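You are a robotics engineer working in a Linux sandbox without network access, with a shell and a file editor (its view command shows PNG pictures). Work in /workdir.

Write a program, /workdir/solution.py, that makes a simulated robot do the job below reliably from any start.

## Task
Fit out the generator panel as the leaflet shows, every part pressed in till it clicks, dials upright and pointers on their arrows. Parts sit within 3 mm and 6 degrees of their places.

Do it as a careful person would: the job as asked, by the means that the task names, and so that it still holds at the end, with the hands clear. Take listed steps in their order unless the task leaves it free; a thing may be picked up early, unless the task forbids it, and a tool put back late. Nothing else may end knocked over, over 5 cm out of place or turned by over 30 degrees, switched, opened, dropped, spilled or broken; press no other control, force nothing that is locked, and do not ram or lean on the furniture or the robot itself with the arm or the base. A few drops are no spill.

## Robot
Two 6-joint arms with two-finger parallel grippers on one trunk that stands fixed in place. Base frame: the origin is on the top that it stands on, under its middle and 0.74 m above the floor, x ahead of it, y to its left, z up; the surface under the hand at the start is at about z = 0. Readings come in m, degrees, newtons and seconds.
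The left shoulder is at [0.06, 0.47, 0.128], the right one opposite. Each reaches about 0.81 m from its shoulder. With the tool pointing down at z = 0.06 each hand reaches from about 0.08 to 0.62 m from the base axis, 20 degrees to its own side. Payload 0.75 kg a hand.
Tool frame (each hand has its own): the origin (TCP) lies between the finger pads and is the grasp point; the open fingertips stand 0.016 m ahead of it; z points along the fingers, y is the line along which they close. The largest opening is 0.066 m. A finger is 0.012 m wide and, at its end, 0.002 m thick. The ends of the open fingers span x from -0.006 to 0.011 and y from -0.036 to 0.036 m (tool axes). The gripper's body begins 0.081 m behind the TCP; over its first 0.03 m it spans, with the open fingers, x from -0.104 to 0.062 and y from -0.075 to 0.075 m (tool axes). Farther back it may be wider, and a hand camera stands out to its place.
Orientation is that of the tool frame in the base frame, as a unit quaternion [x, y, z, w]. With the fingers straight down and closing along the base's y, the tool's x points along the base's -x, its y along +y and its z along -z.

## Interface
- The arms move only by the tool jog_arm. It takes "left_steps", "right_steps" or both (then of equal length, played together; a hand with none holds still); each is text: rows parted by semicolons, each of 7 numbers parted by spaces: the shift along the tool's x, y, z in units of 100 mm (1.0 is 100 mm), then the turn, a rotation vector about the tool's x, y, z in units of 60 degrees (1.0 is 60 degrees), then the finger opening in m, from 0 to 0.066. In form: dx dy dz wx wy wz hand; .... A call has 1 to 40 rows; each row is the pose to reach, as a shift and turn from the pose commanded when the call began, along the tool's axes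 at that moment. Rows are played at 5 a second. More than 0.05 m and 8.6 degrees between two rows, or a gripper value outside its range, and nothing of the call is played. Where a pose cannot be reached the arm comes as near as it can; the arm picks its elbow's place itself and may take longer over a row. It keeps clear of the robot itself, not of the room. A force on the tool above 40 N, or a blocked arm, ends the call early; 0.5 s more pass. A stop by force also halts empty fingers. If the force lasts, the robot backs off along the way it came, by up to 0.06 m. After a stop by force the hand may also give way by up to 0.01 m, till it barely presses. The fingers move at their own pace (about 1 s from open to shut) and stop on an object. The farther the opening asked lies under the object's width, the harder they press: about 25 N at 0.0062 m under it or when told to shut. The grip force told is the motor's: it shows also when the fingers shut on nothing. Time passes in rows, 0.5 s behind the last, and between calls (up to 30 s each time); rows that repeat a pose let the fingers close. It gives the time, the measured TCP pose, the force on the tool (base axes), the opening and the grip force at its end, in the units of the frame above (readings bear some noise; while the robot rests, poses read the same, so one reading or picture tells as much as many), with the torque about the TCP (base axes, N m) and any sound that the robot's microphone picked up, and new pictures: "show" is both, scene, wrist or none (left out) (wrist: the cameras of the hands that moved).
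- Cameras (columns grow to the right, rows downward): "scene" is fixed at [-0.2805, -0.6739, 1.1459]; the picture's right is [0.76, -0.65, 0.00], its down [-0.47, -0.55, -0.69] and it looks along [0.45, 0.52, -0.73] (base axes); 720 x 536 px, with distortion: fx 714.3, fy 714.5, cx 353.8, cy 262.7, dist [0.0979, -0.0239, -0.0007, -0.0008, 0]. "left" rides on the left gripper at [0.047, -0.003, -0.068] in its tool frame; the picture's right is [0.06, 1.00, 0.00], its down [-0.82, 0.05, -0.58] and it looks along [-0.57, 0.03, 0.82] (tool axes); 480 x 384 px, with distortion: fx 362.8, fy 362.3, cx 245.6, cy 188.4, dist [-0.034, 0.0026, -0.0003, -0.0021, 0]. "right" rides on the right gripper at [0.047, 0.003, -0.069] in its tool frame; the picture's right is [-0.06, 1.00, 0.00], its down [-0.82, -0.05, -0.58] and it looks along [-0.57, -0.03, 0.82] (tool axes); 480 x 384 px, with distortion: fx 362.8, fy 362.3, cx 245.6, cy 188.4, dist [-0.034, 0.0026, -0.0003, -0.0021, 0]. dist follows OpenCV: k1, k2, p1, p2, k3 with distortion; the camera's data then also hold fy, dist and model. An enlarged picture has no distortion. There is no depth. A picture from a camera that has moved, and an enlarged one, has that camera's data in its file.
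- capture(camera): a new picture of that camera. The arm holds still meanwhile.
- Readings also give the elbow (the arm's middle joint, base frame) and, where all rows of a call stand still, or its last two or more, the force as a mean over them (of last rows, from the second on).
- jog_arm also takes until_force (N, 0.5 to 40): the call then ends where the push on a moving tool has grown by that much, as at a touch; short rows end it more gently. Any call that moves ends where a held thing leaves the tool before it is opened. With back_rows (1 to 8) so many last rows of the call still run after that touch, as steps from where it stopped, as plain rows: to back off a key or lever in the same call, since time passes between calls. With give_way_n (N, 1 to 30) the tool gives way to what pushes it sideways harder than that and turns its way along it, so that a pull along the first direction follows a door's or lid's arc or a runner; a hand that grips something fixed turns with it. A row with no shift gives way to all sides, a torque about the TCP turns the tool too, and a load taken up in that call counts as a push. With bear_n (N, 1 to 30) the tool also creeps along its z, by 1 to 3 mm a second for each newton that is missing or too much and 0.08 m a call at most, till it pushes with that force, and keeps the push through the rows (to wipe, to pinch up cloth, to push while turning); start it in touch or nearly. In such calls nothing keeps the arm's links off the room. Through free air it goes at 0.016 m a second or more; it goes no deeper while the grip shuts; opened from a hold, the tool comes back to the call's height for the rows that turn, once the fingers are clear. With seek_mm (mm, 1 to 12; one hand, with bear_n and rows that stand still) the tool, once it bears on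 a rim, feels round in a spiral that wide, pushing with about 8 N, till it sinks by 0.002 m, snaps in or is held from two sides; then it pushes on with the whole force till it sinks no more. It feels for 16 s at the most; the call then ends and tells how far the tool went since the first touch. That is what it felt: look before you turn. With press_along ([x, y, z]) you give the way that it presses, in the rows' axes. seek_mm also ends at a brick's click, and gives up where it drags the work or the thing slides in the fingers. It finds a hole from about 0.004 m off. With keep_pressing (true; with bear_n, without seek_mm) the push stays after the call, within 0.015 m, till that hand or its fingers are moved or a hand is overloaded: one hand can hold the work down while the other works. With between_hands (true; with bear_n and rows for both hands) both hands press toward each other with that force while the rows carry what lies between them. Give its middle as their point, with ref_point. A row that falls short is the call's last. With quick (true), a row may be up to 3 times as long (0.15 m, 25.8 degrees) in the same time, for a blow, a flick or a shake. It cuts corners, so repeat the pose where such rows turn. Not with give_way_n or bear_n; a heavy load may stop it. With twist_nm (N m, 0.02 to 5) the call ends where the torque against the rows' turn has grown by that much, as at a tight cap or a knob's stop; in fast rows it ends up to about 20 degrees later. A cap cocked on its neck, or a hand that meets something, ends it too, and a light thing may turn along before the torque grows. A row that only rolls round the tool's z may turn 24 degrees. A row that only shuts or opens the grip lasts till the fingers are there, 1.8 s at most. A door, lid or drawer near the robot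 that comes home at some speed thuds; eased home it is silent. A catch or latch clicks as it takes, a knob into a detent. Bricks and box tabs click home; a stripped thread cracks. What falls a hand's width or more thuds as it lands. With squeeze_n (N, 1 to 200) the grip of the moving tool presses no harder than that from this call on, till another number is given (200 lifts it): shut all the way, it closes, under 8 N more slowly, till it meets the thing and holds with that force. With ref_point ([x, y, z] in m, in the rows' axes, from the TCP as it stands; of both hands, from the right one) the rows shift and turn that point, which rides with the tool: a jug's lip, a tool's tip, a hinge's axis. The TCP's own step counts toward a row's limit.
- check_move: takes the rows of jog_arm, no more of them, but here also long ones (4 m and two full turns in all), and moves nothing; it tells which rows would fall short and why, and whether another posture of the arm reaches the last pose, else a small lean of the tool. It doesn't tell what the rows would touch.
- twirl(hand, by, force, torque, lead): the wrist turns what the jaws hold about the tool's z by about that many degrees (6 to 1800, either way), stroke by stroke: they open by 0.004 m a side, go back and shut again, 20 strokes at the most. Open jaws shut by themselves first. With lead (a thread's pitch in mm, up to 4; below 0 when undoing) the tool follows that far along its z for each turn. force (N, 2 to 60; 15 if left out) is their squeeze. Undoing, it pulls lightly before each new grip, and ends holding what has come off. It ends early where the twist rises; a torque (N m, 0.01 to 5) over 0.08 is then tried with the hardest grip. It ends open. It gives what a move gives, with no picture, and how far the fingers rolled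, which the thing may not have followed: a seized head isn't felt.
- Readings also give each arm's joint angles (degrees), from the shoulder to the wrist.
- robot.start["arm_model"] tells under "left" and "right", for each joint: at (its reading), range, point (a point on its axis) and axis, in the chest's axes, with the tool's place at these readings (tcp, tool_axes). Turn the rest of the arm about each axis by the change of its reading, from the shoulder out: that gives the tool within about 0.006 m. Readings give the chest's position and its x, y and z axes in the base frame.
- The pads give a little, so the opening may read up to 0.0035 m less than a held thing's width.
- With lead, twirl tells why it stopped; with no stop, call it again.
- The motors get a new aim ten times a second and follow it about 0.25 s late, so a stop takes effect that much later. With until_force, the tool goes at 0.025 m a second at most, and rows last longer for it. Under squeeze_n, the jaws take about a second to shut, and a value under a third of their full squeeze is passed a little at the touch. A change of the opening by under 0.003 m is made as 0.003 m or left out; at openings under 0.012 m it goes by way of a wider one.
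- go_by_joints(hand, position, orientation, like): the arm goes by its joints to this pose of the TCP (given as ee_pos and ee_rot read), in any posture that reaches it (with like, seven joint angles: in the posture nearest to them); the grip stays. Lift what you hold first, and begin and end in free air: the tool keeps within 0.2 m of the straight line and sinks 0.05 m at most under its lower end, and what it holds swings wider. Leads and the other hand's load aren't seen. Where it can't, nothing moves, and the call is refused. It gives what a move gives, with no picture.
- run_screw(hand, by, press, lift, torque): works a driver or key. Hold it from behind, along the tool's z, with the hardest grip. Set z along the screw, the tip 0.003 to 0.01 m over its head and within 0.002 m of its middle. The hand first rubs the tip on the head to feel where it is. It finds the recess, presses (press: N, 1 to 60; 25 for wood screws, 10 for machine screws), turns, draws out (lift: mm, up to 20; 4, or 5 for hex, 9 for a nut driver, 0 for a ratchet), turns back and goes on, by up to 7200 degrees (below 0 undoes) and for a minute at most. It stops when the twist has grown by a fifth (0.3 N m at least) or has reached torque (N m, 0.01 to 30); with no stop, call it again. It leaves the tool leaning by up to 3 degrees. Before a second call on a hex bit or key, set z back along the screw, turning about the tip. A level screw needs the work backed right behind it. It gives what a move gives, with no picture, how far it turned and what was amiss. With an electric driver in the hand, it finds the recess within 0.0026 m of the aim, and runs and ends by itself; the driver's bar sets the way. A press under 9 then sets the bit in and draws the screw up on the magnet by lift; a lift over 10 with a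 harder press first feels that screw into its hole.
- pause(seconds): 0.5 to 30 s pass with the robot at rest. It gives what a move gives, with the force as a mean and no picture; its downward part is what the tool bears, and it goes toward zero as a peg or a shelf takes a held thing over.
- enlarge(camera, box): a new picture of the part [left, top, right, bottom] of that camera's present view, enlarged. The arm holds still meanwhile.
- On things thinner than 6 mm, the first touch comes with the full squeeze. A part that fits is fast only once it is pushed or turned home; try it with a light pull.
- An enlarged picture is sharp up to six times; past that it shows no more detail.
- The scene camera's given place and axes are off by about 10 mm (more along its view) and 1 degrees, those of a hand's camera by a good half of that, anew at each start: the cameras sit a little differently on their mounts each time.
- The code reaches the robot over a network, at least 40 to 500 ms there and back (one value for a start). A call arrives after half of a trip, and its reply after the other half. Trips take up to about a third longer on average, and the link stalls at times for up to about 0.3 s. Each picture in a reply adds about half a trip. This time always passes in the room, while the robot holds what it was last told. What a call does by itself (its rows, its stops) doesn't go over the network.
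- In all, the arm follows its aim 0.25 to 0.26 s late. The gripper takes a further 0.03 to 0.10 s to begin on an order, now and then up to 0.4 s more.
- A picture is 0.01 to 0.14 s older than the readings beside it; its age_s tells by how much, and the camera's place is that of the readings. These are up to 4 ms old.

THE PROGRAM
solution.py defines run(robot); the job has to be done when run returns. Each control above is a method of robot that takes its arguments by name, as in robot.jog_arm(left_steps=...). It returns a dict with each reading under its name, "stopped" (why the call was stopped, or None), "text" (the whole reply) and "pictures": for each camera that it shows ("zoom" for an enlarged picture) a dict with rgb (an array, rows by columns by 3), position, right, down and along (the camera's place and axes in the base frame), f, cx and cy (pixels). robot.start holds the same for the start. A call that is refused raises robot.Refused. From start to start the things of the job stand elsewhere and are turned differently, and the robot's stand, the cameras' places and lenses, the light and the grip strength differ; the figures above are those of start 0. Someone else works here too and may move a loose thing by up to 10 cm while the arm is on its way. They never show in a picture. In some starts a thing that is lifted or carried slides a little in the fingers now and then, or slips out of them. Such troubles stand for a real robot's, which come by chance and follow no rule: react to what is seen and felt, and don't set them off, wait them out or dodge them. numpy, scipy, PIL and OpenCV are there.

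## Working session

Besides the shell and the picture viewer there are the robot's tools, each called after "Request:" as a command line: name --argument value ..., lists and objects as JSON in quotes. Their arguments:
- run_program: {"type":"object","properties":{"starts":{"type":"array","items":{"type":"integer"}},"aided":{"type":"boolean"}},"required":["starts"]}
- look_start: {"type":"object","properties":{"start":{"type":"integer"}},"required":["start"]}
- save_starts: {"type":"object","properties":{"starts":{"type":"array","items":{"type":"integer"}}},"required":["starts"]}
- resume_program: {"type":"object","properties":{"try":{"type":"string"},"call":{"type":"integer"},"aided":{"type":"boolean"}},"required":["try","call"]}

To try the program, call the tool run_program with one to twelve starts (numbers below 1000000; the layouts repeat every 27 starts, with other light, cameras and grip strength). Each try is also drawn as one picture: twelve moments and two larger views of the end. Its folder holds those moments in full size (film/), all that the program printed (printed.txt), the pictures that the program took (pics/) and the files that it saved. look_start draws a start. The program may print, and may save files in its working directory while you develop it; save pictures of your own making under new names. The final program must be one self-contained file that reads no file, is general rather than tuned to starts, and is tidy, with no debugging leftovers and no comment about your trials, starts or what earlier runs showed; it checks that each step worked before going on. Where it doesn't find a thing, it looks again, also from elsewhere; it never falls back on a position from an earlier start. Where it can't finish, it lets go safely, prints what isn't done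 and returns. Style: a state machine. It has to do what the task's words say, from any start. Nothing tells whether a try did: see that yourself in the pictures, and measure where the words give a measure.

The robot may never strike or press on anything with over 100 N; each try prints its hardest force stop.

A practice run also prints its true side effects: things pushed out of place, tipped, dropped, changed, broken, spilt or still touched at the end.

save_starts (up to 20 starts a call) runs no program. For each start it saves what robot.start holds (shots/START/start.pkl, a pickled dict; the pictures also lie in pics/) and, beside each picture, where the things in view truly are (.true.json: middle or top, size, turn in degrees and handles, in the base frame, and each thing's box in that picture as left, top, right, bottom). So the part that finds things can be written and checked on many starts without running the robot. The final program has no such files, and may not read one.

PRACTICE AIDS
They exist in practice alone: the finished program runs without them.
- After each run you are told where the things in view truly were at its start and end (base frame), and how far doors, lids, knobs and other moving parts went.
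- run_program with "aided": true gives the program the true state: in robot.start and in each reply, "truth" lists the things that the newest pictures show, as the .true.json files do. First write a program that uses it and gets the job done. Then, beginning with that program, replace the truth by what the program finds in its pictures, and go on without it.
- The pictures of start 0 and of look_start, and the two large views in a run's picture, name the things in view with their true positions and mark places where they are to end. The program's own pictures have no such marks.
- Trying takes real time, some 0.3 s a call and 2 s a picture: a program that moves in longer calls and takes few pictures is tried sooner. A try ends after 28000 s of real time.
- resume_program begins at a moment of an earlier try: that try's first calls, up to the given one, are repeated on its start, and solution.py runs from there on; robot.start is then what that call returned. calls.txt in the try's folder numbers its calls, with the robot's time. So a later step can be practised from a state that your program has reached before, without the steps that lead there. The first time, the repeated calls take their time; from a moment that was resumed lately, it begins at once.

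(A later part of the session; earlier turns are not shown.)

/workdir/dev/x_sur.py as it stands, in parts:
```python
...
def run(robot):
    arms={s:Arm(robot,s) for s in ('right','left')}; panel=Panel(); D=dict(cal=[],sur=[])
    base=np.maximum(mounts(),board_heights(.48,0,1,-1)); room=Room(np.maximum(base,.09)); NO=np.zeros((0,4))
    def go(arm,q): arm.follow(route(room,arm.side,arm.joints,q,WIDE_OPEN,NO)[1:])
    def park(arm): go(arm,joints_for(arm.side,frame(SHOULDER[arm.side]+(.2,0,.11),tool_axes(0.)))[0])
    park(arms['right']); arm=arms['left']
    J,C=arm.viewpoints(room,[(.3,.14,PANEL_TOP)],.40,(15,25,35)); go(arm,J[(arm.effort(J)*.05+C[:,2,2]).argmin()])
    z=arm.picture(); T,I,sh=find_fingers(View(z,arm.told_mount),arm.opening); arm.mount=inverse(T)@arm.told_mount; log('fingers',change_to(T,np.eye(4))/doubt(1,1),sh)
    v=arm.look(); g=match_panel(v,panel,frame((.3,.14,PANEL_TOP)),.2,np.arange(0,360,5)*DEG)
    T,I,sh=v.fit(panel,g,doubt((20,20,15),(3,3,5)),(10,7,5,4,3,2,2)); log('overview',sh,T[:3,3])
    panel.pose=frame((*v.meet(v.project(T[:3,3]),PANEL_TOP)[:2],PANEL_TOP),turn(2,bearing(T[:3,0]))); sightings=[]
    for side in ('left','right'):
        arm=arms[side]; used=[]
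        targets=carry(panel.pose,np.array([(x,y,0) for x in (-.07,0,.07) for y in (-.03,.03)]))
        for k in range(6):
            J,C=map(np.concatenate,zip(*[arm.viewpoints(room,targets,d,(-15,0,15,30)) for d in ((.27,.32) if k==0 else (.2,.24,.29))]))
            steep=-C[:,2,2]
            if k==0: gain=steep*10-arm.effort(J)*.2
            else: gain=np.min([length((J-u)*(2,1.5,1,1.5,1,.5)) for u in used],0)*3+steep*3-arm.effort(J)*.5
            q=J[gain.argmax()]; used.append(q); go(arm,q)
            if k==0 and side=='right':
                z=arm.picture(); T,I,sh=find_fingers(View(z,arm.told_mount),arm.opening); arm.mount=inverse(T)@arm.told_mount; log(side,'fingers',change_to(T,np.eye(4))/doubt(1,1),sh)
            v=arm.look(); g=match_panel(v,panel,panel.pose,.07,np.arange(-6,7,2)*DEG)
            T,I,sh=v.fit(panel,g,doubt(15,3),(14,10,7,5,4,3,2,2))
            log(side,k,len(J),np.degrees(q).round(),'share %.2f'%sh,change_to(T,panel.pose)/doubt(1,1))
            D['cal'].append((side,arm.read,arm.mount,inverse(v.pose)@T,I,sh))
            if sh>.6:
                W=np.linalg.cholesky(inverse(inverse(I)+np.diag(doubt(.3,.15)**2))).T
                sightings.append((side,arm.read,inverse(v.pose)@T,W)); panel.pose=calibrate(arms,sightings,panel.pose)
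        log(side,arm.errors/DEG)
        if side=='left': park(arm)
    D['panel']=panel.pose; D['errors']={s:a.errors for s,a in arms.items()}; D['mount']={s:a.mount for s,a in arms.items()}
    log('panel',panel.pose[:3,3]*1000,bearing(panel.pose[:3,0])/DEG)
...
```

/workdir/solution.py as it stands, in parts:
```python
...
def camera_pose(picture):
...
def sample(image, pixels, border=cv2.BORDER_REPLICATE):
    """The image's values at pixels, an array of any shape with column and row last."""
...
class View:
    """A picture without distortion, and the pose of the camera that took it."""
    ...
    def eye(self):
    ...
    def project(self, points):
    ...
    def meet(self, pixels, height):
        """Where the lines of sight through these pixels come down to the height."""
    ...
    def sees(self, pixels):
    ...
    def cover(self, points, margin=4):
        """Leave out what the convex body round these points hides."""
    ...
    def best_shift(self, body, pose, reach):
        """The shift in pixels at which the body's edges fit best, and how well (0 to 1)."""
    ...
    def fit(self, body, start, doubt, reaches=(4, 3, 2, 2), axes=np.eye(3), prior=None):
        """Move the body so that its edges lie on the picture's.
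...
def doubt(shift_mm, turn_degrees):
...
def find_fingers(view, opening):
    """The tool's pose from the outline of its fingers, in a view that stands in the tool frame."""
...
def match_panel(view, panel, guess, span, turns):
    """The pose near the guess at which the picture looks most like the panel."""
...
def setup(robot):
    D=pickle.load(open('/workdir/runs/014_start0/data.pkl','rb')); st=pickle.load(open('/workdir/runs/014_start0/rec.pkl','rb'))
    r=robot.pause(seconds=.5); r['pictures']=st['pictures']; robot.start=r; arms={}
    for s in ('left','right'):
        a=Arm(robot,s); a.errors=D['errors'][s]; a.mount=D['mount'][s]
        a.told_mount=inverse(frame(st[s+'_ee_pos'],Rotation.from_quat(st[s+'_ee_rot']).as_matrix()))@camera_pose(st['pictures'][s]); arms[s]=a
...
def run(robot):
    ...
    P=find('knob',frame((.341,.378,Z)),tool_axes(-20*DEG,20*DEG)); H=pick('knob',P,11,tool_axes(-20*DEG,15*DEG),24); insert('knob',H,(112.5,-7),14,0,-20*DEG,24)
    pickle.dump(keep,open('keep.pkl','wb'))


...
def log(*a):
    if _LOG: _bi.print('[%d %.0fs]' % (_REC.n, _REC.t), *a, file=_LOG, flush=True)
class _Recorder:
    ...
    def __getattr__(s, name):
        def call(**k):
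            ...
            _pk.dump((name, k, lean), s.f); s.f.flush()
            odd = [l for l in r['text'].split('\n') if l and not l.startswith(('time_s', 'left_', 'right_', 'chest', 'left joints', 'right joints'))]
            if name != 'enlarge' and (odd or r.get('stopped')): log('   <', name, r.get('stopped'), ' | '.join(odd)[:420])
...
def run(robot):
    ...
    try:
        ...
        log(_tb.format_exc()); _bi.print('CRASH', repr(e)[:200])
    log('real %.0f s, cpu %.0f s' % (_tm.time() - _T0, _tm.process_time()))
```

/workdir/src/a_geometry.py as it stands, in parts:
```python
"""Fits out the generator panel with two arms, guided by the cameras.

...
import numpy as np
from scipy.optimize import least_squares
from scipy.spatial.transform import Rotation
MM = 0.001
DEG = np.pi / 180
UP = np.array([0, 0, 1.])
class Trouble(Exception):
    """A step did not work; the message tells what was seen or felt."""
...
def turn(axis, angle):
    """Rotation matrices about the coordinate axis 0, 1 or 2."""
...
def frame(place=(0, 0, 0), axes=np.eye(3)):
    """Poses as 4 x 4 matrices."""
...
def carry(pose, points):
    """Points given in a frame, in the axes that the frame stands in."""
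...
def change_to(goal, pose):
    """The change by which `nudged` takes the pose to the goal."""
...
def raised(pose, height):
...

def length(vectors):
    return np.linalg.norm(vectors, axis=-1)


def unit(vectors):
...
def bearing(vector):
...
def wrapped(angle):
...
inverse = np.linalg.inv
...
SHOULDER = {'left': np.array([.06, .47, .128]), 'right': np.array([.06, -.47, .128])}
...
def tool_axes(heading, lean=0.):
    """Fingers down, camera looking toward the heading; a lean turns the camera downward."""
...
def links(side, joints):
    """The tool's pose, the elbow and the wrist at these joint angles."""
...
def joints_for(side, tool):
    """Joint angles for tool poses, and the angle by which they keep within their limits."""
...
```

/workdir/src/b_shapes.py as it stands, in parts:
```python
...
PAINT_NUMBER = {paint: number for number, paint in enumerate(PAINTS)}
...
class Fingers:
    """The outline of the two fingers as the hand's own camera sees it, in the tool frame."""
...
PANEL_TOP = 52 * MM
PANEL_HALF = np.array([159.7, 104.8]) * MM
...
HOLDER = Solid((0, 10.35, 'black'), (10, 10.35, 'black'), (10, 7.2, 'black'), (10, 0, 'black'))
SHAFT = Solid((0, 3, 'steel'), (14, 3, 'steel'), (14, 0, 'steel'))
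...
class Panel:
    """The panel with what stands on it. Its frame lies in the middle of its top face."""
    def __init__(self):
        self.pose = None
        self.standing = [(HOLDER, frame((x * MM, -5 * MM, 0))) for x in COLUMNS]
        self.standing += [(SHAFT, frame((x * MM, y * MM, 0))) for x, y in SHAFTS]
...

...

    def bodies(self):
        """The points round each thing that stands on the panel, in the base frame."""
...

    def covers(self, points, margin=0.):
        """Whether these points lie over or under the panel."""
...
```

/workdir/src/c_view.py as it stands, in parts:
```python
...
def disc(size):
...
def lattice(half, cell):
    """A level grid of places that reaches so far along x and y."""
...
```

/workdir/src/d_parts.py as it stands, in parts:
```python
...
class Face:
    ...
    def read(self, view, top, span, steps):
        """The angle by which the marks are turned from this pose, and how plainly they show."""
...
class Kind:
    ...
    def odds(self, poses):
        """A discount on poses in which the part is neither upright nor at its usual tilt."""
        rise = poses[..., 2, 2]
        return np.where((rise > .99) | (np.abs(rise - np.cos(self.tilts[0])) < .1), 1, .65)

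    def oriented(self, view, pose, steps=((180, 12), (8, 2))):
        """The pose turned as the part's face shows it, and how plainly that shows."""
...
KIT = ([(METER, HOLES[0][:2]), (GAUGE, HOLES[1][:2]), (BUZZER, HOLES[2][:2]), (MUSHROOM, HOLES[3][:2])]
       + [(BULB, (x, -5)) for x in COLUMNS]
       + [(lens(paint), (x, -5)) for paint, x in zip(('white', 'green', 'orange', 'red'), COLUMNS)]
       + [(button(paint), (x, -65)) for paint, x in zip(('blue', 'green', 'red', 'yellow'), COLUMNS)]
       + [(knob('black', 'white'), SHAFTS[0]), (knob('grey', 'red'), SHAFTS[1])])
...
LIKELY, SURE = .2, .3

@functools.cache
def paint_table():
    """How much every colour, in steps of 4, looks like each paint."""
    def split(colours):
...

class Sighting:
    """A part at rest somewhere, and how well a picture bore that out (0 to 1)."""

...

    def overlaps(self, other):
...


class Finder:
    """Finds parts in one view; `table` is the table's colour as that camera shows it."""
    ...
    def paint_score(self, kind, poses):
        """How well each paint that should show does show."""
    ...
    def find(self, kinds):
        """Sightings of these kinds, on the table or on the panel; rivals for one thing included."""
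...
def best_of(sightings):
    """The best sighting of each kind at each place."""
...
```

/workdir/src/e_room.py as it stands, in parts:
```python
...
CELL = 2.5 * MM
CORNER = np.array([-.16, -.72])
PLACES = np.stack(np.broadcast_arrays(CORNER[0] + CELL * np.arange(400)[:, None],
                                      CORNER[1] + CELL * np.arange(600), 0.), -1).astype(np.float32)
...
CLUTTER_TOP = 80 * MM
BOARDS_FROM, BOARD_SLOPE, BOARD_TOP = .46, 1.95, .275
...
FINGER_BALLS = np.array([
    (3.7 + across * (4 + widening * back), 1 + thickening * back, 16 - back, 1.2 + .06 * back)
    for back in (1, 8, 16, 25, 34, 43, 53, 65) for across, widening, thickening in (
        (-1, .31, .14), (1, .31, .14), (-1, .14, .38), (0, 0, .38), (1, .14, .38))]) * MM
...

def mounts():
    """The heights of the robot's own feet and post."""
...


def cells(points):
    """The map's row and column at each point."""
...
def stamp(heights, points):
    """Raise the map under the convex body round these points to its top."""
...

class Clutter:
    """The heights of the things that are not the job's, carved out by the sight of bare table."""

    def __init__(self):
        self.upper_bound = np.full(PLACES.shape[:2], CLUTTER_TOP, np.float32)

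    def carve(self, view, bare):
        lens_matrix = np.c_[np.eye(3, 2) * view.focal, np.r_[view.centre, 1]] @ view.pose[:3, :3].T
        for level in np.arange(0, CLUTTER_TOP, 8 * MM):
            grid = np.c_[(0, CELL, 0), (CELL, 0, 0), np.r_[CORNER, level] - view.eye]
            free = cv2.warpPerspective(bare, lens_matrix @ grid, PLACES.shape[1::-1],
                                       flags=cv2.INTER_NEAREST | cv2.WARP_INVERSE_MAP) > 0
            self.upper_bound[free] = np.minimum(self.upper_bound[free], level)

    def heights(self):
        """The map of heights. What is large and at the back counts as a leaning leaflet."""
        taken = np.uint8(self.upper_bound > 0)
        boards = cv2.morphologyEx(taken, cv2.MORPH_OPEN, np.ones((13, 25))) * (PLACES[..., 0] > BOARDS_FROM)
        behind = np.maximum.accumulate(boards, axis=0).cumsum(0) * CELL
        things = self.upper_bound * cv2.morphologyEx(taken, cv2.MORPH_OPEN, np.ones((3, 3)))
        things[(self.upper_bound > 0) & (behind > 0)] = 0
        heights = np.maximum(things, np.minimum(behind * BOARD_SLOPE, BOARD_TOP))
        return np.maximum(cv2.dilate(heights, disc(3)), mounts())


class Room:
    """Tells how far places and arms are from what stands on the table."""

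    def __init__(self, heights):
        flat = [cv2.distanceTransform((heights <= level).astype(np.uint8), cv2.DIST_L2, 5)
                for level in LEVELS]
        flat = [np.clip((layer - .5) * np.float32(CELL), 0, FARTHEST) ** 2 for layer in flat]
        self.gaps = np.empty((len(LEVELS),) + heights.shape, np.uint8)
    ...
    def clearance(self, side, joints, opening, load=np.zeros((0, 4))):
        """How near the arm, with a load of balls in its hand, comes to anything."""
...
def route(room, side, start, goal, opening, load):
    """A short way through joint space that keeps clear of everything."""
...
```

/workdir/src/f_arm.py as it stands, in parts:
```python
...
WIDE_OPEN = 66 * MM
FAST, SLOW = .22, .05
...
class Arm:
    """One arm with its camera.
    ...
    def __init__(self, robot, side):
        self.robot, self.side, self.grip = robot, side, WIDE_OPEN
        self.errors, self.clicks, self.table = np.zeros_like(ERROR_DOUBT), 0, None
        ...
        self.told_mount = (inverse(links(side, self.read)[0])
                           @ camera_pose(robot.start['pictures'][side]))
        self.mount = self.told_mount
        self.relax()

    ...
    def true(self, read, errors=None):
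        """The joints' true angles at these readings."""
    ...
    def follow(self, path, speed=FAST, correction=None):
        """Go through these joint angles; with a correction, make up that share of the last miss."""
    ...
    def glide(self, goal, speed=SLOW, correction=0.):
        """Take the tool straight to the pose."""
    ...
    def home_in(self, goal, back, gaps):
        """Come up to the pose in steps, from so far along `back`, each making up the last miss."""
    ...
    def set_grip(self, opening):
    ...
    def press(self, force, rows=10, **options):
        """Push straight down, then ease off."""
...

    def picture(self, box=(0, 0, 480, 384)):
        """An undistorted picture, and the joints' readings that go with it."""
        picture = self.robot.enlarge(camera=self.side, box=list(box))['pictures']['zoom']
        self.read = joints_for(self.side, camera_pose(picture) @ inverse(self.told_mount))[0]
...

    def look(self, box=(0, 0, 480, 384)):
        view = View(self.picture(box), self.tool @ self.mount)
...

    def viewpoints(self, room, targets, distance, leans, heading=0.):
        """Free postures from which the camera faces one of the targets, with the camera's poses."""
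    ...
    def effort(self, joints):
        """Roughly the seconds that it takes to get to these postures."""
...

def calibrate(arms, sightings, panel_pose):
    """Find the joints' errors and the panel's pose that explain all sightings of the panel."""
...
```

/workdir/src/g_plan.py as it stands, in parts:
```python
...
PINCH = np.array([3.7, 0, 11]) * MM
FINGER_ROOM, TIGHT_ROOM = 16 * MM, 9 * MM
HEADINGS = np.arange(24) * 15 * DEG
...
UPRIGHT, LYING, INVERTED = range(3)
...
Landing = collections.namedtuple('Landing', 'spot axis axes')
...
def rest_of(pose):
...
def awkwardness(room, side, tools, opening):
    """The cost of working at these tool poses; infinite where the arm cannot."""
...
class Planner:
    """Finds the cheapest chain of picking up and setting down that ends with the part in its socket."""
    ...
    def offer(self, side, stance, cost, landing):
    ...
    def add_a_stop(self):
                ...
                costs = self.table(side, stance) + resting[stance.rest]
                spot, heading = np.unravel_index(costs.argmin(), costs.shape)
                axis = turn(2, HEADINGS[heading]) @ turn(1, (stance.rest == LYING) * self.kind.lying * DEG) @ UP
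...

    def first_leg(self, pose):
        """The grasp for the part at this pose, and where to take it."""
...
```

```bash
cd /workdir && python3 - <<'E'
s=open('src/e_room.py').read()
i=s.index("class Clutter"); j=s.index("class Room")
s=s[:i]+'''class Clutter:
    """The heights of the things that are not the job's, carved out by the sight of bare table."""

    def __init__(self):
        self.upper_bound = np.full(PLACES.shape[:2], CLUTTER_TOP, np.float32)
        self.seen, self.paper = np.zeros((2, *PLACES.shape[:2]), bool)

    def carve(self, view, bare, white):
        def mapped(mask, level):
            grid = np.c_[(0, CELL, 0), (CELL, 0, 0), np.r_[CORNER, level] - view.eye]
            return cv2.warpPerspective(np.uint8(mask), camera @ grid, PLACES.shape[1::-1],
                                       flags=cv2.INTER_NEAREST | cv2.WARP_INVERSE_MAP) > 0

        camera = np.c_[np.eye(3, 2) * view.focal, np.r_[view.centre, 1]] @ view.pose[:3, :3].T
        self.seen |= mapped(view.clear, 0)
        self.paper |= mapped(white * view.clear, 0)
        for level in np.arange(0, CLUTTER_TOP, 8 * MM):
            free = mapped(bare, level)
            self.upper_bound[free] = np.minimum(self.upper_bound[free], level)

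    def heights(self):
        """The map of heights. What is large, at the back and white or unseen is a leaning leaflet."""
        taken = np.uint8(self.upper_bound > 0)
        paper = cv2.morphologyEx(taken * (self.paper | ~self.seen), cv2.MORPH_CLOSE, np.ones((31, 31)))
        boards = cv2.morphologyEx(taken * cv2.dilate(paper, disc(7)), cv2.MORPH_OPEN, np.ones((13, 25)))
        behind = np.maximum.accumulate(boards * (PLACES[..., 0] > BOARDS_FROM), axis=0).cumsum(0) * CELL
        things = self.upper_bound * cv2.morphologyEx(taken * (behind == 0), cv2.MORPH_OPEN, np.ones((3, 3)))
        heights = np.maximum(things, np.minimum(behind * BOARD_SLOPE, BOARD_TOP))
        return np.maximum(cv2.dilate(heights, disc(3)), mounts())


'''+s[j:]
s=s.replace("def mounts():","@functools.cache\ndef mounts():")
open('src/e_room.py','w').write(s)
s=open('src/d_parts.py').read()
s=s.replace('''        """A discount on poses in which the part is neither upright nor at its usual tilt."""
        rise = poses[..., 2, 2]
        return np.where((rise > .99) | (np.abs(rise - np.cos(self.tilts[0])) < .1), 1, .65)
''','''        """A discount on poses in which the part is not at its usual tilt."""
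        rise = poses[..., 2, 2]
        return np.select([np.abs(rise - np.cos(self.tilts[0])) < .1, rise > .99], [1, .9], .65)
''')
s+='''

def share_out(sightings, kinds):
    """The sightings that together best account for these parts, with one part to a thing."""
    things = []
    for sighting in sorted(sightings, key=lambda sighting: -sighting.score):
        rivals = next((rivals for rivals in things if rivals[0].overlaps(sighting)), None)
        if rivals is None:
            things.append(rivals := [])
        rivals.append(sighting)
    table = [[next((rival for rival in rivals if rival.kind is kind), None) for rivals in things]
             for kind in kinds]
    gains = np.array([[entry.score ** 2 if entry else 0 for entry in row] for row in table])
    pairs = zip(*linear_sum_assignment(gains.reshape(len(kinds), len(things)), maximize=True))
    return [table[row][column] for row, column in pairs if table[row][column]]
'''
open('src/d_parts.py','w').write(s)
s=open('src/a_geometry.py').read()
s=s.replace("import least_squares","import least_squares, linear_sum_assignment")
s=s.replace('''def length(vectors):''','''def swing(start, goal):
    """The least turn, as a rotation vector, that takes one direction to the other."""
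    normal = np.cross(start, goal)
    return unit(normal) * np.arctan2(length(normal), start @ goal)


def length(vectors):''')
open('src/a_geometry.py','w').write(s)
E
cat > src/h_scene.py <<'E'
from g_plan import *  # build: drop


# ------------------------------------------------------- knowing the work top

PANEL_AREA = np.array([.3, .14, PANEL_TOP])
NO_LOAD = np.zeros((0, 4))


class Bench:
    """The two arms and all that their cameras have found. One arm is out, the other parked."""

    def __init__(self, robot):
        self.arms = {side: Arm(robot, side) for side in SHOULDER}
        self.arm, self.dice = self.arms['right'], np.random.default_rng(0)
        self.panel, self.clutter = Panel(), Clutter()
        self.loose, self.sightings, self.on_table = [kind for kind, _ in KIT], [], []

    def parts(self):
        """Where the loose parts most likely are."""
        return share_out(self.sightings, self.loose)

    def forget(self, part):
        self.sightings = [other for other in self.sightings if not other.overlaps(part)]

    def room(self, without=None):
        heights = self.clutter.heights()
        if self.panel.pose is not None:
            for points in [carry(self.panel.pose, self.panel.corners)] + self.panel.bodies():
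                stamp(heights, points)
        for part in self.parts():
            if not (without and part.overlaps(without)):
                stamp(heights, part.outline)
        return Room(heights)

    def free_spots(self, room, kind):
        """Places with room for the part, between things that are known to stand on the table."""
        known = [shoulder[:2] for shoulder in SHOULDER.values()] + self.on_table
        hull = cv2.convexHull(np.float32(known))
        spots = PLACES[::12, ::12].reshape(-1, 3).astype(float)
        spots = spots[room.gap(spots) > kind.solid.radius + 22 * MM]
        return spots[[cv2.pointPolygonTest(hull, spot[:2].tolist(), True) > .02 for spot in spots]]

    def go(self, room, joints, load=NO_LOAD):
        arm = self.arm
        arm.follow(route(room, arm.side, arm.joints, joints, max(arm.grip, arm.opening), load)[1:])

    def park(self, room):
        home = frame(SHOULDER[self.arm.side] + (.2, 0, .11), tool_axes(0.))
        self.go(room, joints_for(self.arm.side, home)[0])

    def use(self, room, side):
        if side != self.arm.side:
            self.park(room)
            self.arm = self.arms[side]

    def views(self, room, targets, distances, leans, sides=SHOULDER):
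        """Pictures of the targets, each from another direction than those before."""
        options = [(side, joints, camera) for side in sides for distance in distances
                   for joints, camera in zip(*self.arms[side].viewpoints(
                       room, targets, distance, leans, self.dice.random()))]
        if not options:
            return
        sides, joints, cameras = map(np.array, zip(*options))
        toward = unit(cameras[:, :3, 3] - np.mean(targets, 0))
        sight = room.gap(np.mean(targets, 0) + np.c_[[.035, .05, .07, .1]] * toward[:, None]).min(1)
        costs = np.abs(np.arccos(toward[:, 2]) / DEG - 20) / 6 + 8 * np.exp(-sight / (12 * MM))
        while True:
            efforts = np.where(sides == self.arm.side, self.arm.effort(joints), 8)
            best = np.argmin(costs + efforts)
            self.use(room, str(sides[best]))
            self.arm.grip = WIDE_OPEN if not self.arm.holds else self.arm.grip
            self.go(room, joints[best])
            costs = costs + 20 * np.exp(-length(toward - toward[best]) / .3)
            yield self.arm.look()

    def find_panel(self):
        """Look over the middle of the table till the panel is found."""
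        room, targets = self.room(), PANEL_AREA + lattice(np.full(2, .05), .05).reshape(-1, 3)
        for view in itertools.islice(self.views(room, targets, (.4,), (15, 25, 35), ['left']), 5):
            pose = match_panel(view, self.panel, frame(PANEL_AREA), .22, np.arange(0, 360, 5) * DEG)
            pose, _, share = view.fit(self.panel, pose, doubt((20, 20, 15), (3, 3, 5)), (10, 7, 5, 4, 3, 2, 2))
            log('overview', share, pose[:3, 3] / MM)  # dev
            if share > .6:
                self.panel.pose = frame(view.meet(view.project(pose[:3, 3]), PANEL_TOP),
                                        turn(2, bearing(pose[:3, 0])))
                return
        raise Trouble('the panel was not found')

    def calibrate(self, side, records):
        """Learn the arm's errors, and the table's colour, from views of the panel."""
        room, arm, used, colours = self.room(), self.arms[side], [], []
        self.use(room, side)
        targets = carry(self.panel.pose, lattice(np.array([.07, .03]), .035).reshape(-1, 3)[::2])
        around = PLACES[::4, ::4].reshape(-1, 3)
        around = around[self.panel.covers(around, .09) & ~self.panel.covers(around, .04)]
        for _ in range(10):
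            joints, cameras = map(np.concatenate, zip(*(
                arm.viewpoints(room, targets, distance, (-15, 0, 15, 30))
                for distance in ((.2, .24, .29) if used else (.27, .32)))))
            novelty = np.min([length((joints - other) * (2, 1.5, 1, 1.5, 1, .5)) for other in used] or [0], 0)
            used.append(joints[np.argmax(3 * novelty - (3 if used else 15) * cameras[:, 2, 2] - arm.effort(joints) / 2)])
            self.go(room, used[-1])
            view = arm.look()
            pose = match_panel(view, self.panel, self.panel.pose, .07, np.arange(-6, 7, 2) * DEG)
            pose, information, share = view.fit(self.panel, pose, doubt(15, 3), (14, 10, 7, 5, 4, 3, 2, 2))
            log('calibrate', side, 'share %.2f' % share, change_to(pose, self.panel.pose) / doubt(1, 1))  # dev
            if share > .6:
                spread = inverse(information) + np.diag(doubt(.3, .15) ** 2)
                records.append((side, arm.read, inverse(view.pose) @ pose, np.linalg.cholesky(inverse(spread)).T))
                self.panel.pose = calibrate(self.arms, records, self.panel.pose)
                pixels = view.project(around)
                colours.append(sample(view.rgb, pixels[view.sees(pixels)]))
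            if len(colours) == 6:
                arm.table = np.median(np.vstack(colours), 0)
                return
        raise Trouble(f'the {side} hand did not get enough clear views of the panel')

    def study(self, view):
        """Take in the parts and the bare table that the view shows."""
        finder = Finder(view, self.arm.table, self.panel)
        fitted = [carry(self.panel.pose, pose[:3, 3])[0] for _, pose in self.panel.fitted]
        found = [part for part in finder.find(dict.fromkeys(self.loose))
                 if all(length((part.middle - place)[:2]) > 10 * MM for place in fitted)]
        self.sightings = best_of(found + [old for old in self.sightings if not any(
            new.kind is old.kind and new.overlaps(old) and new.score > .75 * old.score for new in found)])
        corners = carry(self.panel.pose, self.panel.corners)
        bare = finder.bare * (1 - view.hull(np.vstack([corners, corners * (1, 1, 0)])))
        margin = disc(2 * int(9 * MM * view.focal / view.eye[2]) + 1)
        for part in set(found) & set(self.parts()):
            bare |= cv2.dilate(view.hull(part.outline), margin)
        self.clutter.carve(view, bare, finder.likeness[..., PAINT_NUMBER['white']] > 100)
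        self.clutter.upper_bound[self.panel.covers(PLACES, 22 * MM)] = 0
        log('study', self.arm.side, [(p.kind.name, round(float(p.score), 2), round(float(p.pose[2, 2]), 1)) for p in found if p in self.parts()])  # dev
        return found, bare

    def sweep(self, spots, least):
        """Study view after view till fewer than `least` of the spots remain to be had in one.

        A spot is done once it has shown as bare, or has been in view from two directions.
        """
        room, options, spots = self.room(), [], spots.astype(np.float32)
        targets = PLACES[70:340:28, 170:540:28].reshape(-1, 3) + (*self.dice.uniform(-.03, .03, 2), 0)
        targets = targets[length(targets[:, None] - spots).min(1) < .1]
        for side, arm in self.arms.items():
            joints, cameras = arm.viewpoints(room, targets, .3, (-15, 0, 18, 35), self.dice.random())
            options += [(side, *option, arm.would_see(option[1], spots)) for option in zip(joints, cameras)]
        sides, joints, cameras, covered = map(np.array, zip(*options))
        needs = np.ones(len(spots))
        while True:
            gains = covered @ needs
            efforts = np.where(sides == self.arm.side, self.arm.effort(joints), 10)
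            best = np.argmax(gains * (gains >= least) / (efforts + 4))
            if gains[best] < least:
                return
            self.use(room, str(sides[best]))
            self.arm.grip = WIDE_OPEN
            self.go(room, joints[best])
            view = self.arm.look()
            bare = self.study(view)[1]
            done = covered[best].copy()
            needs[done] = np.maximum(needs[done] - .5, 0) * (sample(bare, view.project(spots[done])) == 0)
            covered[np.ix_(length(cameras[:, :3, 3] - view.eye) < .12, done)] = False
            covered[best] = False
            yield
E
cat > src/i_job.py <<'E'
from h_scene import *  # build: drop


# ------------------------------------------------------------------- the job

MOST_TROUBLES, MOST_LOOKS = 8, 40
HOVER = 36 * MM


class Step:
    """One part to fit, and what has been tried for it."""

    def __init__(self, kind, place):
        self.kind, self.seat = kind, frame((*np.multiply(place, MM), kind.seat))
        self.troubles, self.looks, self.pushes, self.clicked = 0, 0, 0, False
        self.last_place, self.search = None, None

    def __str__(self):
        return f'{self.kind.name} at {(self.seat[:2, 3] / MM).tolist()} mm on the panel'


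class Job:
    """The state machine. Each state is a method that returns the next state, or None at the end."""

    def __init__(self, robot):
        self.bench, self.refusal = Bench(robot), robot.Refused
        self.steps, self.undone = [Step(*entry) for entry in KIT], []
        self.prepared = False
        self.part = None  # the sighting of the part in work
        self.leg = None  # how it is grasped and where it goes
        self.hold = None  # its pose in the tool frame, while it is held

    @property
    def step(self):
        return self.steps[0]

    @property
    def arm(self):
        return self.bench.arm

    def run(self, state):
        while state:
            checkpoint(self, state)  # dev
            try:
                state = state()
            except (Trouble, self.refusal) as trouble:
                print(f'Trouble: {trouble}')
                if not self.steps:
                    break
                self.step.troubles += 1
                state = self.recover if self.step.troubles <= MOST_TROUBLES else self.give_up
        for step in self.undone + self.steps:
            print(f'Not done: {step}')

    # States

    def prepare(self):
        """Find the panel, learn the arms' errors on it, and survey the table."""
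        bench, records = self.bench, []
        bench.find_panel()
        for side in SHOULDER:
            bench.calibrate(side, records)
        for _ in bench.sweep(self.table_spots(), 2.5):
            pass
        bench.on_table = [part.middle[:2] for part in bench.parts() if part.score > SURE]
        self.prepared = True
        return self.choose

    def choose(self):
        """Settle on the part for the leaflet's next step."""
        if not self.steps:
            return self.finish
        step = self.step
        step.looks += 1
        if step.looks > MOST_LOOKS:
            return self.give_up
        self.part = self.candidate()
        return self.examine if self.part else self.search

    def search(self):
        """Look for the part, first where it was last and then farther off."""
        step = self.step
        if step.search is None:
            step.search = self.sweeps(step.last_place)
        for _ in step.search:
            if self.candidate():
                return self.choose
        step.search = None
        step.troubles += 2
        raise Trouble(f'the {step.kind.name} was not found')

    def examine(self):
        """Make sure from close by that it is the right part, and see just how it lies."""
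        bench, expected = self.bench, self.part
        views = bench.views(bench.room(), [expected.middle], (.16, .2), (-5, 10, 25, 40))
        for view in itertools.islice(views, 3):
            bench.forget(expected)
            found = bench.study(view)[0]
            part = self.candidate(expected.middle)
            if part in found and part.score > SURE and length(part.middle - expected.middle) < 30 * MM:
                self.part, self.step.last_place, self.step.search = part, part.middle, None
                return self.pick
            if part and part.score > SURE and not part.overlaps(expected) and part in found:
                break
        bench.forget(expected)
        if expected.score > SURE:
            self.step.last_place = expected.middle
        return self.choose

    def pick(self):
        bench, part, kind = self.bench, self.part, self.step.kind
        room, whole = bench.room(without=part), bench.room()
        leg = self.leg = self.planner(room).first_leg(part.pose)
        log('leg', kind.name, (part.middle / MM).round(), round(part.pose[2, 2], 2), leg.side, 'lean %.0f' % (np.arctan2(-leg.grasp[2, 0], -leg.grasp[2, 2]) / DEG), leg.width, leg.room, 'gap %.1f' % (room.clearance(leg.side, joints_for(leg.side, leg.grasp)[0], min(.066, leg.width + leg.room)) / MM), leg.landing.spot, leg.landing.axis)  # dev
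        bench.use(whole, leg.side)
        arm = self.arm
        arm.grip = min(leg.width + leg.room, WIDE_OPEN)
        camera_is_low = leg.grasp[2, 0] > 0
        bench.go(whole, self.above(room, frame(HOVER * (-leg.grasp[:3, 2] if camera_is_low else UP)) @ leg.grasp))
        pose = self.confirm(arm.look(), part)
        grasp = pose @ inverse(part.pose) @ leg.grasp
        arm.home_in(grasp, UP, (24, 13, 5, 0))
        log('at grasp', change_to(grasp, arm.tool) / doubt(1, 1))  # dev
        arm.set_grip(leg.width - 8 * MM)
        if not -5 * MM < arm.opening - leg.width < 6 * MM:
            raise Trouble(f'the fingers shut to {arm.opening / MM:.0f} mm on the {kind.name}')
        arm.holds, self.hold = True, inverse(frame(arm.tool[:3, 3], grasp[:3, :3])) @ pose
        self.hold[1, 3] -= carry(self.hold, kind.middle)[0, 1]
        bench.forget(part)
        self.lift(HOVER + 10 * MM)
        self.check_hold(arm.look())
        return self.insert if leg.landing.spot is None else self.set_down

    def set_down(self):
        """Put the held part on the table, to be taken again in a better way."""
        bench, arm, kind = self.bench, self.arm, self.step.kind
        room = bench.room()
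        bench.go(room, self.above(room, raised(self.landing_pose(room), HOVER), self.load()), self.load())
        self.check_hold(arm.look())
        goal = self.landing_pose(room)
        arm.home_in(goal, UP, (14, 5, -1))
        log('at landing', change_to(goal, arm.tool) / doubt(1, 1), 'tilt %.1f' % (np.arccos((arm.tool @ self.hold)[2, 2]) / DEG))  # dev
        part = Sighting(kind, arm.tool @ self.hold, SURE + .1)
        bench.sightings.append(part)
        self.step.last_place = part.middle
        self.let_go(FINGER_ROOM)
        return self.choose

    def insert(self):
        """Line the held part up with its socket by sight, and press it in."""
        bench, arm, step, kind = self.bench, self.arm, self.step, self.step.kind
        room, seen = bench.room(), bench.panel.pose
        bench.go(room, self.above(room, self.socket_pose(seen, kind.mouth + HOVER), self.load()), self.load())
        seen = self.align(seen, first=True)
        arm.home_in(self.socket_pose(seen, kind.mouth), UP, (24, 16))
        for attempt in range(4):
            seen = self.align(seen)
            joints, margin = joints_for(arm.side, raised(self.socket_pose(seen, kind.seat), 6 * MM))
            if margin < 0 or room.clearance(arm.side, joints, arm.opening) < -MM:
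                raise Trouble(f'the {kind.name} sits too far askew in the fingers')
            for gap in (9, 4, 1.5):
                arm.glide(self.socket_pose(seen, kind.mouth + gap * MM), correction=.8)
            log('at mouth', change_to(self.socket_pose(seen, kind.mouth + 1.5 * MM), arm.tool) / doubt(1, 1))  # dev
            clicks = arm.clicks
            for force in (20, 30):
                arm.press(force, 18 if force == 20 else 10, **({'seek_mm': 4} if attempt % 2 and force == 20 else {}))
                step.clicked = arm.clicks > clicks
                short = carry(inverse(seen), (arm.tool @ self.hold)[:3, 3])[0, 2] - kind.seat
                log('pressed', force, step.clicked, 'short %.1f' % (short / MM), change_to(self.socket_pose(seen, kind.seat), arm.tool) / doubt(1, 1))  # dev
                entered = short < .6 * (kind.mouth - kind.seat)
                if step.clicked or not entered:
                    break
            if step.clicked or entered:
                step.last_place = carry(seen @ step.seat, kind.middle)[0]
                self.let_go(TIGHT_ROOM + MM)
                return self.verify
            self.lift(16 * MM)
        raise Trouble(f'the {kind.name} did not enter its socket')

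    def verify(self):
        """See that the part stands in its socket, and go on only if it has clicked."""
        bench, step, kind = self.bench, self.step, self.step.kind
        self.arm.set_grip(WIDE_OPEN) if False else None  # dev
        view = self.arm.look()
        offset, share = self.measure_seat(view, step)
        log('verify', step.clicked, 'share %.2f' % share, offset / doubt(1, 1))  # dev
        if step.clicked:
            bench.panel.fit(kind.solid, step.seat)
            bench.loose.remove(kind)
            self.steps.pop(0)
            return self.choose
        if share > .4 and step.pushes < 3:
            return self.push
        raise Trouble(f'the {kind.name} did not click in')

    def push(self):
        """Press the part home with the shut fingers."""
        bench, arm, step = self.bench, self.arm, self.step
        step.pushes += 1
        room, top = bench.room(), carry(bench.panel.pose @ step.seat, 2 * step.kind.middle)[0]
        axes = tool_axes(HEADINGS[:, None], np.arange(-30, 31, 15) * DEG).reshape(-1, 3, 3)
        tools = frame(top - axes @ (PINCH + 5 * MM * UP), axes)
        costs = awkwardness(room, arm.side, raised(tools, 8 * MM), 0) + 30 * (1 + axes[:, 2, 2])
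        goal = tools[np.argmin(costs + arm.effort(joints_for(arm.side, tools)[0]) / 3)]
        arm.set_grip(0)
        bench.go(room, self.above(room, raised(goal, HOVER)))
        arm.home_in(goal, UP, (22, 15, 10))
        clicks = arm.clicks
        arm.press(30, 18)
        step.clicked = arm.clicks > clicks
        log('pushed', step.clicked, change_to(goal, arm.tool) / doubt(1, 1))  # dev
        self.lift(HOVER)
        arm.set_grip(WIDE_OPEN)
        return self.verify

    def recover(self):
        """Get the hand empty and clear, so that the step can begin again."""
        bench, arm, kind = self.bench, self.arm, self.step.kind
        if not self.prepared:
            return self.prepare
        if arm.holds and arm.opening > arm.grip + 2.5 * MM:
            self.lift(20 * MM)
            self.leg = self.leg._replace(landing=self.planner(bench.room()).refuge(arm.side, arm.tool, self.hold))
            return self.set_down
        if arm.holds:
            arm.holds, self.hold, self.step.search = False, None, None
            self.step.last_place = arm.tool[:3, 3] * (1, 1, 0)
        else:
            arm.set_grip(max(arm.grip, arm.opening + 6 * MM))
        self.lift(max(0, min(HOVER, .14 - arm.tool[2, 3])))
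        return self.choose

    def give_up(self):
        """Leave this step, and any that would cover it, undone."""
        failed = self.steps.pop(0)
        covering = [step for step in self.steps if length(step.seat[:2, 3] - failed.seat[:2, 3]) < MM]
        self.undone += [failed] + covering
        self.steps = [step for step in self.steps if step not in covering]
        if not self.prepared:
            return None
        if self.arm.holds:
            self.arm.press(3, 25)
            self.let_go(TIGHT_ROOM)
        return self.choose

    def finish(self):
        self.arm.grip = WIDE_OPEN
        self.bench.park(self.bench.room())
        if not self.undone:
            print('All parts have clicked in.')

    # Helpers

    def table_spots(self):
        spots = PLACES[56:330:12, 160:540:12].reshape(-1, 3).astype(float)
        near = np.min([length((spots - shoulder)[:, :2]) for shoulder in SHOULDER.values()], 0) < .67
        return spots[near & (mounts()[cells(spots)] == 0) & ~self.bench.panel.covers(spots, 10 * MM)]

    def sweeps(self, centre):
        """Searches of ever wider circles round the place, on the table and on the panel."""
        top = carry(self.bench.panel.pose, lattice(PANEL_HALF - 15 * MM, .03).reshape(-1, 3))
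        spots = np.vstack([self.table_spots(), top])
        away = np.zeros(len(spots)) if centre is None else length((spots - centre)[:, :2])
        for inner, outer in ((0, .13), (.13, .28), (.28, np.inf)):
            ring = spots[(away >= inner) & (away < outer)]
            if len(ring):
                yield from self.bench.sweep(ring, 1)

    def candidate(self, near=None):
        """The most likely part of the kind in work; of several good ones, the nearest."""
        near = self.step.last_place if near is None else near
        parts = [part for part in self.bench.parts() if part.kind is self.step.kind]
        return max(parts, default=None, key=lambda part: part.score + (
            0 if near is None else np.exp(-length((part.middle - near)[:2]) / .06)))

    def planner(self, room):
        bench, step = self.bench, self.step
        return Planner(room, step.kind, bench.panel.pose @ step.seat, bench.free_spots(room, step.kind),
                       lambda count: bench.dice.random(count) * (.1 + step.troubles))

    def above(self, room, tool, load=NO_LOAD):
        """The joint angles for the pose, or for the nearest free one over it."""
        arm = self.arm
        joints, margins = joints_for(arm.side, np.array([raised(tool, rise * MM) for rise in (0, 10, 20, 35, -10)]))
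        good = (margins > -DEG) & (room.clearance(arm.side, joints, arm.grip, load) > 3 * MM)
        return joints[good.argmax()]

    def load(self):
        kind = self.step.kind
        return np.c_[carry(self.hold, kind.middle), np.hypot(kind.solid.radius, kind.middle[2])]

    def lift(self, height):
        """Go straight up."""
        start = links(self.arm.side, self.arm.true(self.arm.wanted))[0]
        self.arm.glide(raised(start, min(height, 12 * MM)))
        if height > 12 * MM:
            self.arm.glide(raised(start, height), 2 * SLOW)

    def let_go(self, spare):
        arm = self.arm
        arm.set_grip(self.leg.width + spare)
        arm.holds, self.hold = False, None
        self.lift(HOVER + 10 * MM)

    def confirm(self, view, part):
        """The part's pose as seen from just over it."""
        solid = part.kind.solid
        shift = view.best_shift(solid, part.pose, 11)[1]
        aside = view.pose[:3, :2] @ shift * length(part.middle - view.eye) / view.focal
        turns = solid.square or rest_of(part.pose) == LYING
        pose, _, share = view.fit(solid, frame(aside) @ part.pose, doubt((2, 2, 1), (.1, .1, 3 if turns else .1)),
                                  (5, 3, 2, 2), prior=part.pose)
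        paint = Finder(view, self.arm.table, self.bench.panel).paint_score(part.kind, pose)
        log('confirm', 'share %.2f paint %.2f' % (share, paint), change_to(pose, part.pose) / doubt(1, 1))  # dev
        keep('confirm', view, part.kind, pose)  # dev
        if share < .35 or paint < .2:
            raise Trouble(f'the {part.kind.name} does not show where it was')
        return pose

    def check_hold(self, view):
        """Measure how the part sits in the fingers now."""
        arm, kind = self.arm, self.step.kind
        if arm.opening < arm.grip + 2.5 * MM:
            raise Trouble(f'the {kind.name} is no longer in the fingers')
        tool, fits = arm.tool, []
        slides = [(0, 0, 0)] + list(itertools.product((-7, 0, 7), (-7, 0, 7), (-18, 0, 18)))
        for x, z, angle in slides:
            start = tool @ frame(PINCH + (x * MM, 0, z * MM), turn(1, angle * DEG)) @ frame(-PINCH) @ self.hold
            fits.append(view.fit(kind.solid, start, doubt((3, 1, 3), (1, 4, 1)), (10, 7, 5, 4, 3, 2, 2), tool[:3, :3]))
            if fits[0][2] > .6:
                break
        pose, _, share = max(fits, key=lambda fit: fit[2] + .08 * (fit is fits[0]))
        log('hold', len(fits), 'share %.2f' % share, change_to(inverse(tool) @ pose, self.hold) / doubt(1, 1), 'opening %.1f' % (arm.opening / MM))  # dev
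        keep('hold', view, kind, pose)  # dev
        if share > .3:
            self.hold = inverse(tool) @ pose
        return share

    def landing_pose(self, room):
        """The tool's pose that rests the held part on its spot, as squarely as there is room for."""
        arm, landing, kind = self.arm, self.leg.landing, self.step.kind
        askew = swing(landing.axes @ self.hold[:3, 2], landing.axis)
        for share in (1, .8, .6, .3, 0):
            axes = Rotation.from_rotvec(share * askew).as_matrix() @ landing.axes
            tool = frame(landing.spot - axes @ PINCH, axes)
            tips = carry(tool, FINGER_BALLS[:5, :3])[:, 2].min() - 2 * MM
            tool = raised(tool, -min(carry(tool @ self.hold, kind.solid.rims[0])[:, 2].min(), tips))
            joints, margin = joints_for(arm.side, tool)
            if margin > 0 and room.clearance(arm.side, joints, self.leg.width + FINGER_ROOM) > 0:
                break
        return tool

    def socket_pose(self, panel_pose, height):
        """The tool's pose that has the held part's foot so high over its place on the panel."""
        axes = self.leg.landing.axes
        axes = Rotation.from_rotvec(swing(axes @ self.hold[:3, 2], panel_pose[:3, 2])).as_matrix() @ axes
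        heading = bearing(axes @ self.hold[:3, 0] @ panel_pose[:3, :3])
        place = np.r_[self.step.seat[:2, 3], height]
        return panel_pose @ frame(place, turn(2, 0 if self.step.kind.face else heading)) @ inverse(self.hold)

    def align(self, expected, first=False):
        """Measure the held part and the panel in one picture. Gives the panel's pose."""
        arm, kind, panel = self.arm, self.step.kind, self.bench.panel
        view = arm.look()
        if self.check_hold(view) < .3:
            raise Trouble(f'the {kind.name} does not show as it should in the fingers')
        if kind.face:
            pose, likeness = kind.oriented(view, arm.tool @ self.hold, ((180, 6), (4, .5)) if first else ((5, .5),))
            log('face %.2f' % likeness, 'turned %.1f' % (bearing(pose[:3, 0] @ (arm.tool @ self.hold)[:3, :3]) / DEG))  # dev
            if likeness > .4:
                self.hold = inverse(arm.tool) @ pose
        view.cover(carry(arm.tool @ self.hold, kind.solid.rims[0]), 3)
        pose, _, share = view.fit(panel, expected, doubt(2, .5), (12, 9, 7, 5, 4, 3, 2, 2))
        log('panel', 'share %.2f' % share, change_to(pose, expected) / doubt(1, 1))  # dev
        keep('panel', view, panel, pose)  # dev
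        if share < .45:
            raise Trouble('the panel does not show where it was')
        return pose

    def measure_seat(self, view, step):
        """How far the part stands from its place, and the share of its edges that were found."""
        panel, kind = self.bench.panel, step.kind
        seat = panel.pose @ step.seat
        pose, _, share = view.fit(kind.solid, seat, doubt((2, 2, 4), 1), (10, 7, 5, 3, 2, 2))
        if kind.face:
            pose = kind.oriented(view, pose, ((180, 6), (4, .5)))[0]
        keep('seat', view, kind, pose)  # dev
        view.cover(carry(pose, kind.solid.rims[0]))
        seen = view.fit(panel, panel.pose, doubt(2, .5), (10, 7, 5, 3, 2, 2))[0]
        return change_to(inverse(seen) @ pose, step.seat), share


def run(robot):
    job = Job(robot)
    job.run(job.prepare)
E
python3 - <<'E'
s=open('/workdir/src/i_job.py').read()
s=s.replace("        self.arm.set_grip(WIDE_OPEN) if False else None  # dev\n","")
open('/workdir/src/i_job.py','w').write(s)
s=open('/workdir/src/b_shapes.py').read()
s=s.replace("        self.pose = None\n","        self.pose, self.fitted = None, []\n")
s=s.replace('''    def bodies(self):''','''    def fit(self, solid, pose):
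        """Add a part, in the place of whatever it covers."""
        self.fitted.append((solid, pose))
        self.standing = [(other, at) for other, at in self.standing if other.radius > solid.radius
                         or length((at - pose)[:2, 3]) > MM] + [(solid, pose)]

    def bodies(self):''')
open('/workdir/src/b_shapes.py','w').write(s)
s=open('/workdir/src/f_arm.py').read()
s=s.replace("self.robot, self.side, self.grip = robot, side, WIDE_OPEN","self.robot, self.side, self.grip, self.holds = robot, side, WIDE_OPEN, False")
s=s.replace('''        self.mount = self.told_mount
''','''        self.mount, self.mounted, self.blank = self.told_mount, False, None
''')
i=s.index("    def look(self"); j=s.index("    def viewpoints")
s=s[:i]+'''    def look(self):
        """A view without the fingers. The first ones also show how the camera sits on the hand."""
        picture = self.picture()
        if not self.mounted:
            pose, _, share = find_fingers(View(picture, self.told_mount), self.opening)
            log('fingers', self.side, share, change_to(pose, np.eye(4)) / doubt(1, 1))  # dev
            if share > .7:
                self.mount, self.mounted = inverse(pose) @ self.told_mount, True
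        view = View(picture, self.tool @ self.mount)
        for hull in Fingers(self.opening).hulls:
            view.cover(carry(self.tool, hull), 3)
        if self.blank is None:
            self.blank = View(picture, self.mount)
            self.blank.clear = cv2.erode(view.clear, disc(41), borderValue=0)
        return view

    def would_see(self, camera, spots):
        """Which spots a camera at this pose would see from high enough, clear of the fingers."""
        seen = [self.blank.sees(self.blank.project(carry(self.mount @ inverse(camera), spots + rise * UP)))
                for rise in (0, 30 * MM)]
        return seen[0] & seen[1] & (unit(camera[:3, 3] - spots)[:, 2] > np.cos(40 * DEG))

'''+s[j:]
s=s.replace("def picture(self, box=(0, 0, 480, 384)):","def picture(self):").replace("box=list(box)","box=[0, 0, 480, 384]")
open('/workdir/src/f_arm.py','w').write(s)
s=open('/workdir/src/g_plan.py').read()
s+='''
    def refuge(self, side, tool, hold):
        """The nearest landing on the table for a part that is held in whatever way."""
        angle, options = np.arctan2(hold[0, 2], -hold[2, 2]) / DEG, []
        for stance in self.stances:
            if stance.rest != INVERTED and (stance.hold == 'ends') == (abs(hold[1, 2]) > .7):
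                askew = 0 if stance.hold == 'ends' else abs(wrapped((stance.hold[0] - angle) * DEG)) / DEG
                costs = self.table(side, stance) + 20 * length(self.spots - tool[:3, 3])[:, None]
                options.append((costs.min(initial=np.inf) + askew, stance, costs))
        cost, stance, costs = min(options, key=lambda option: option[0])
        if cost == np.inf:
            raise Trouble(f'no free spot for the {self.kind.name}')
        return self.landing(stance, costs)
'''
i=s.index("                spot, heading = np.unravel_index"); j=s.index("    def first_leg")
s=s[:i]+'''                self.offer(side, stance, costs.min(), self.landing(stance, costs))

    def landing(self, stance, costs):
        spot, heading = np.unravel_index(costs.argmin(), costs.shape)
        attitude = turn(2, HEADINGS[heading]) @ turn(1, (stance.rest == LYING) * self.kind.lying * DEG)
        return Landing(self.spots[spot], attitude[:, 2],
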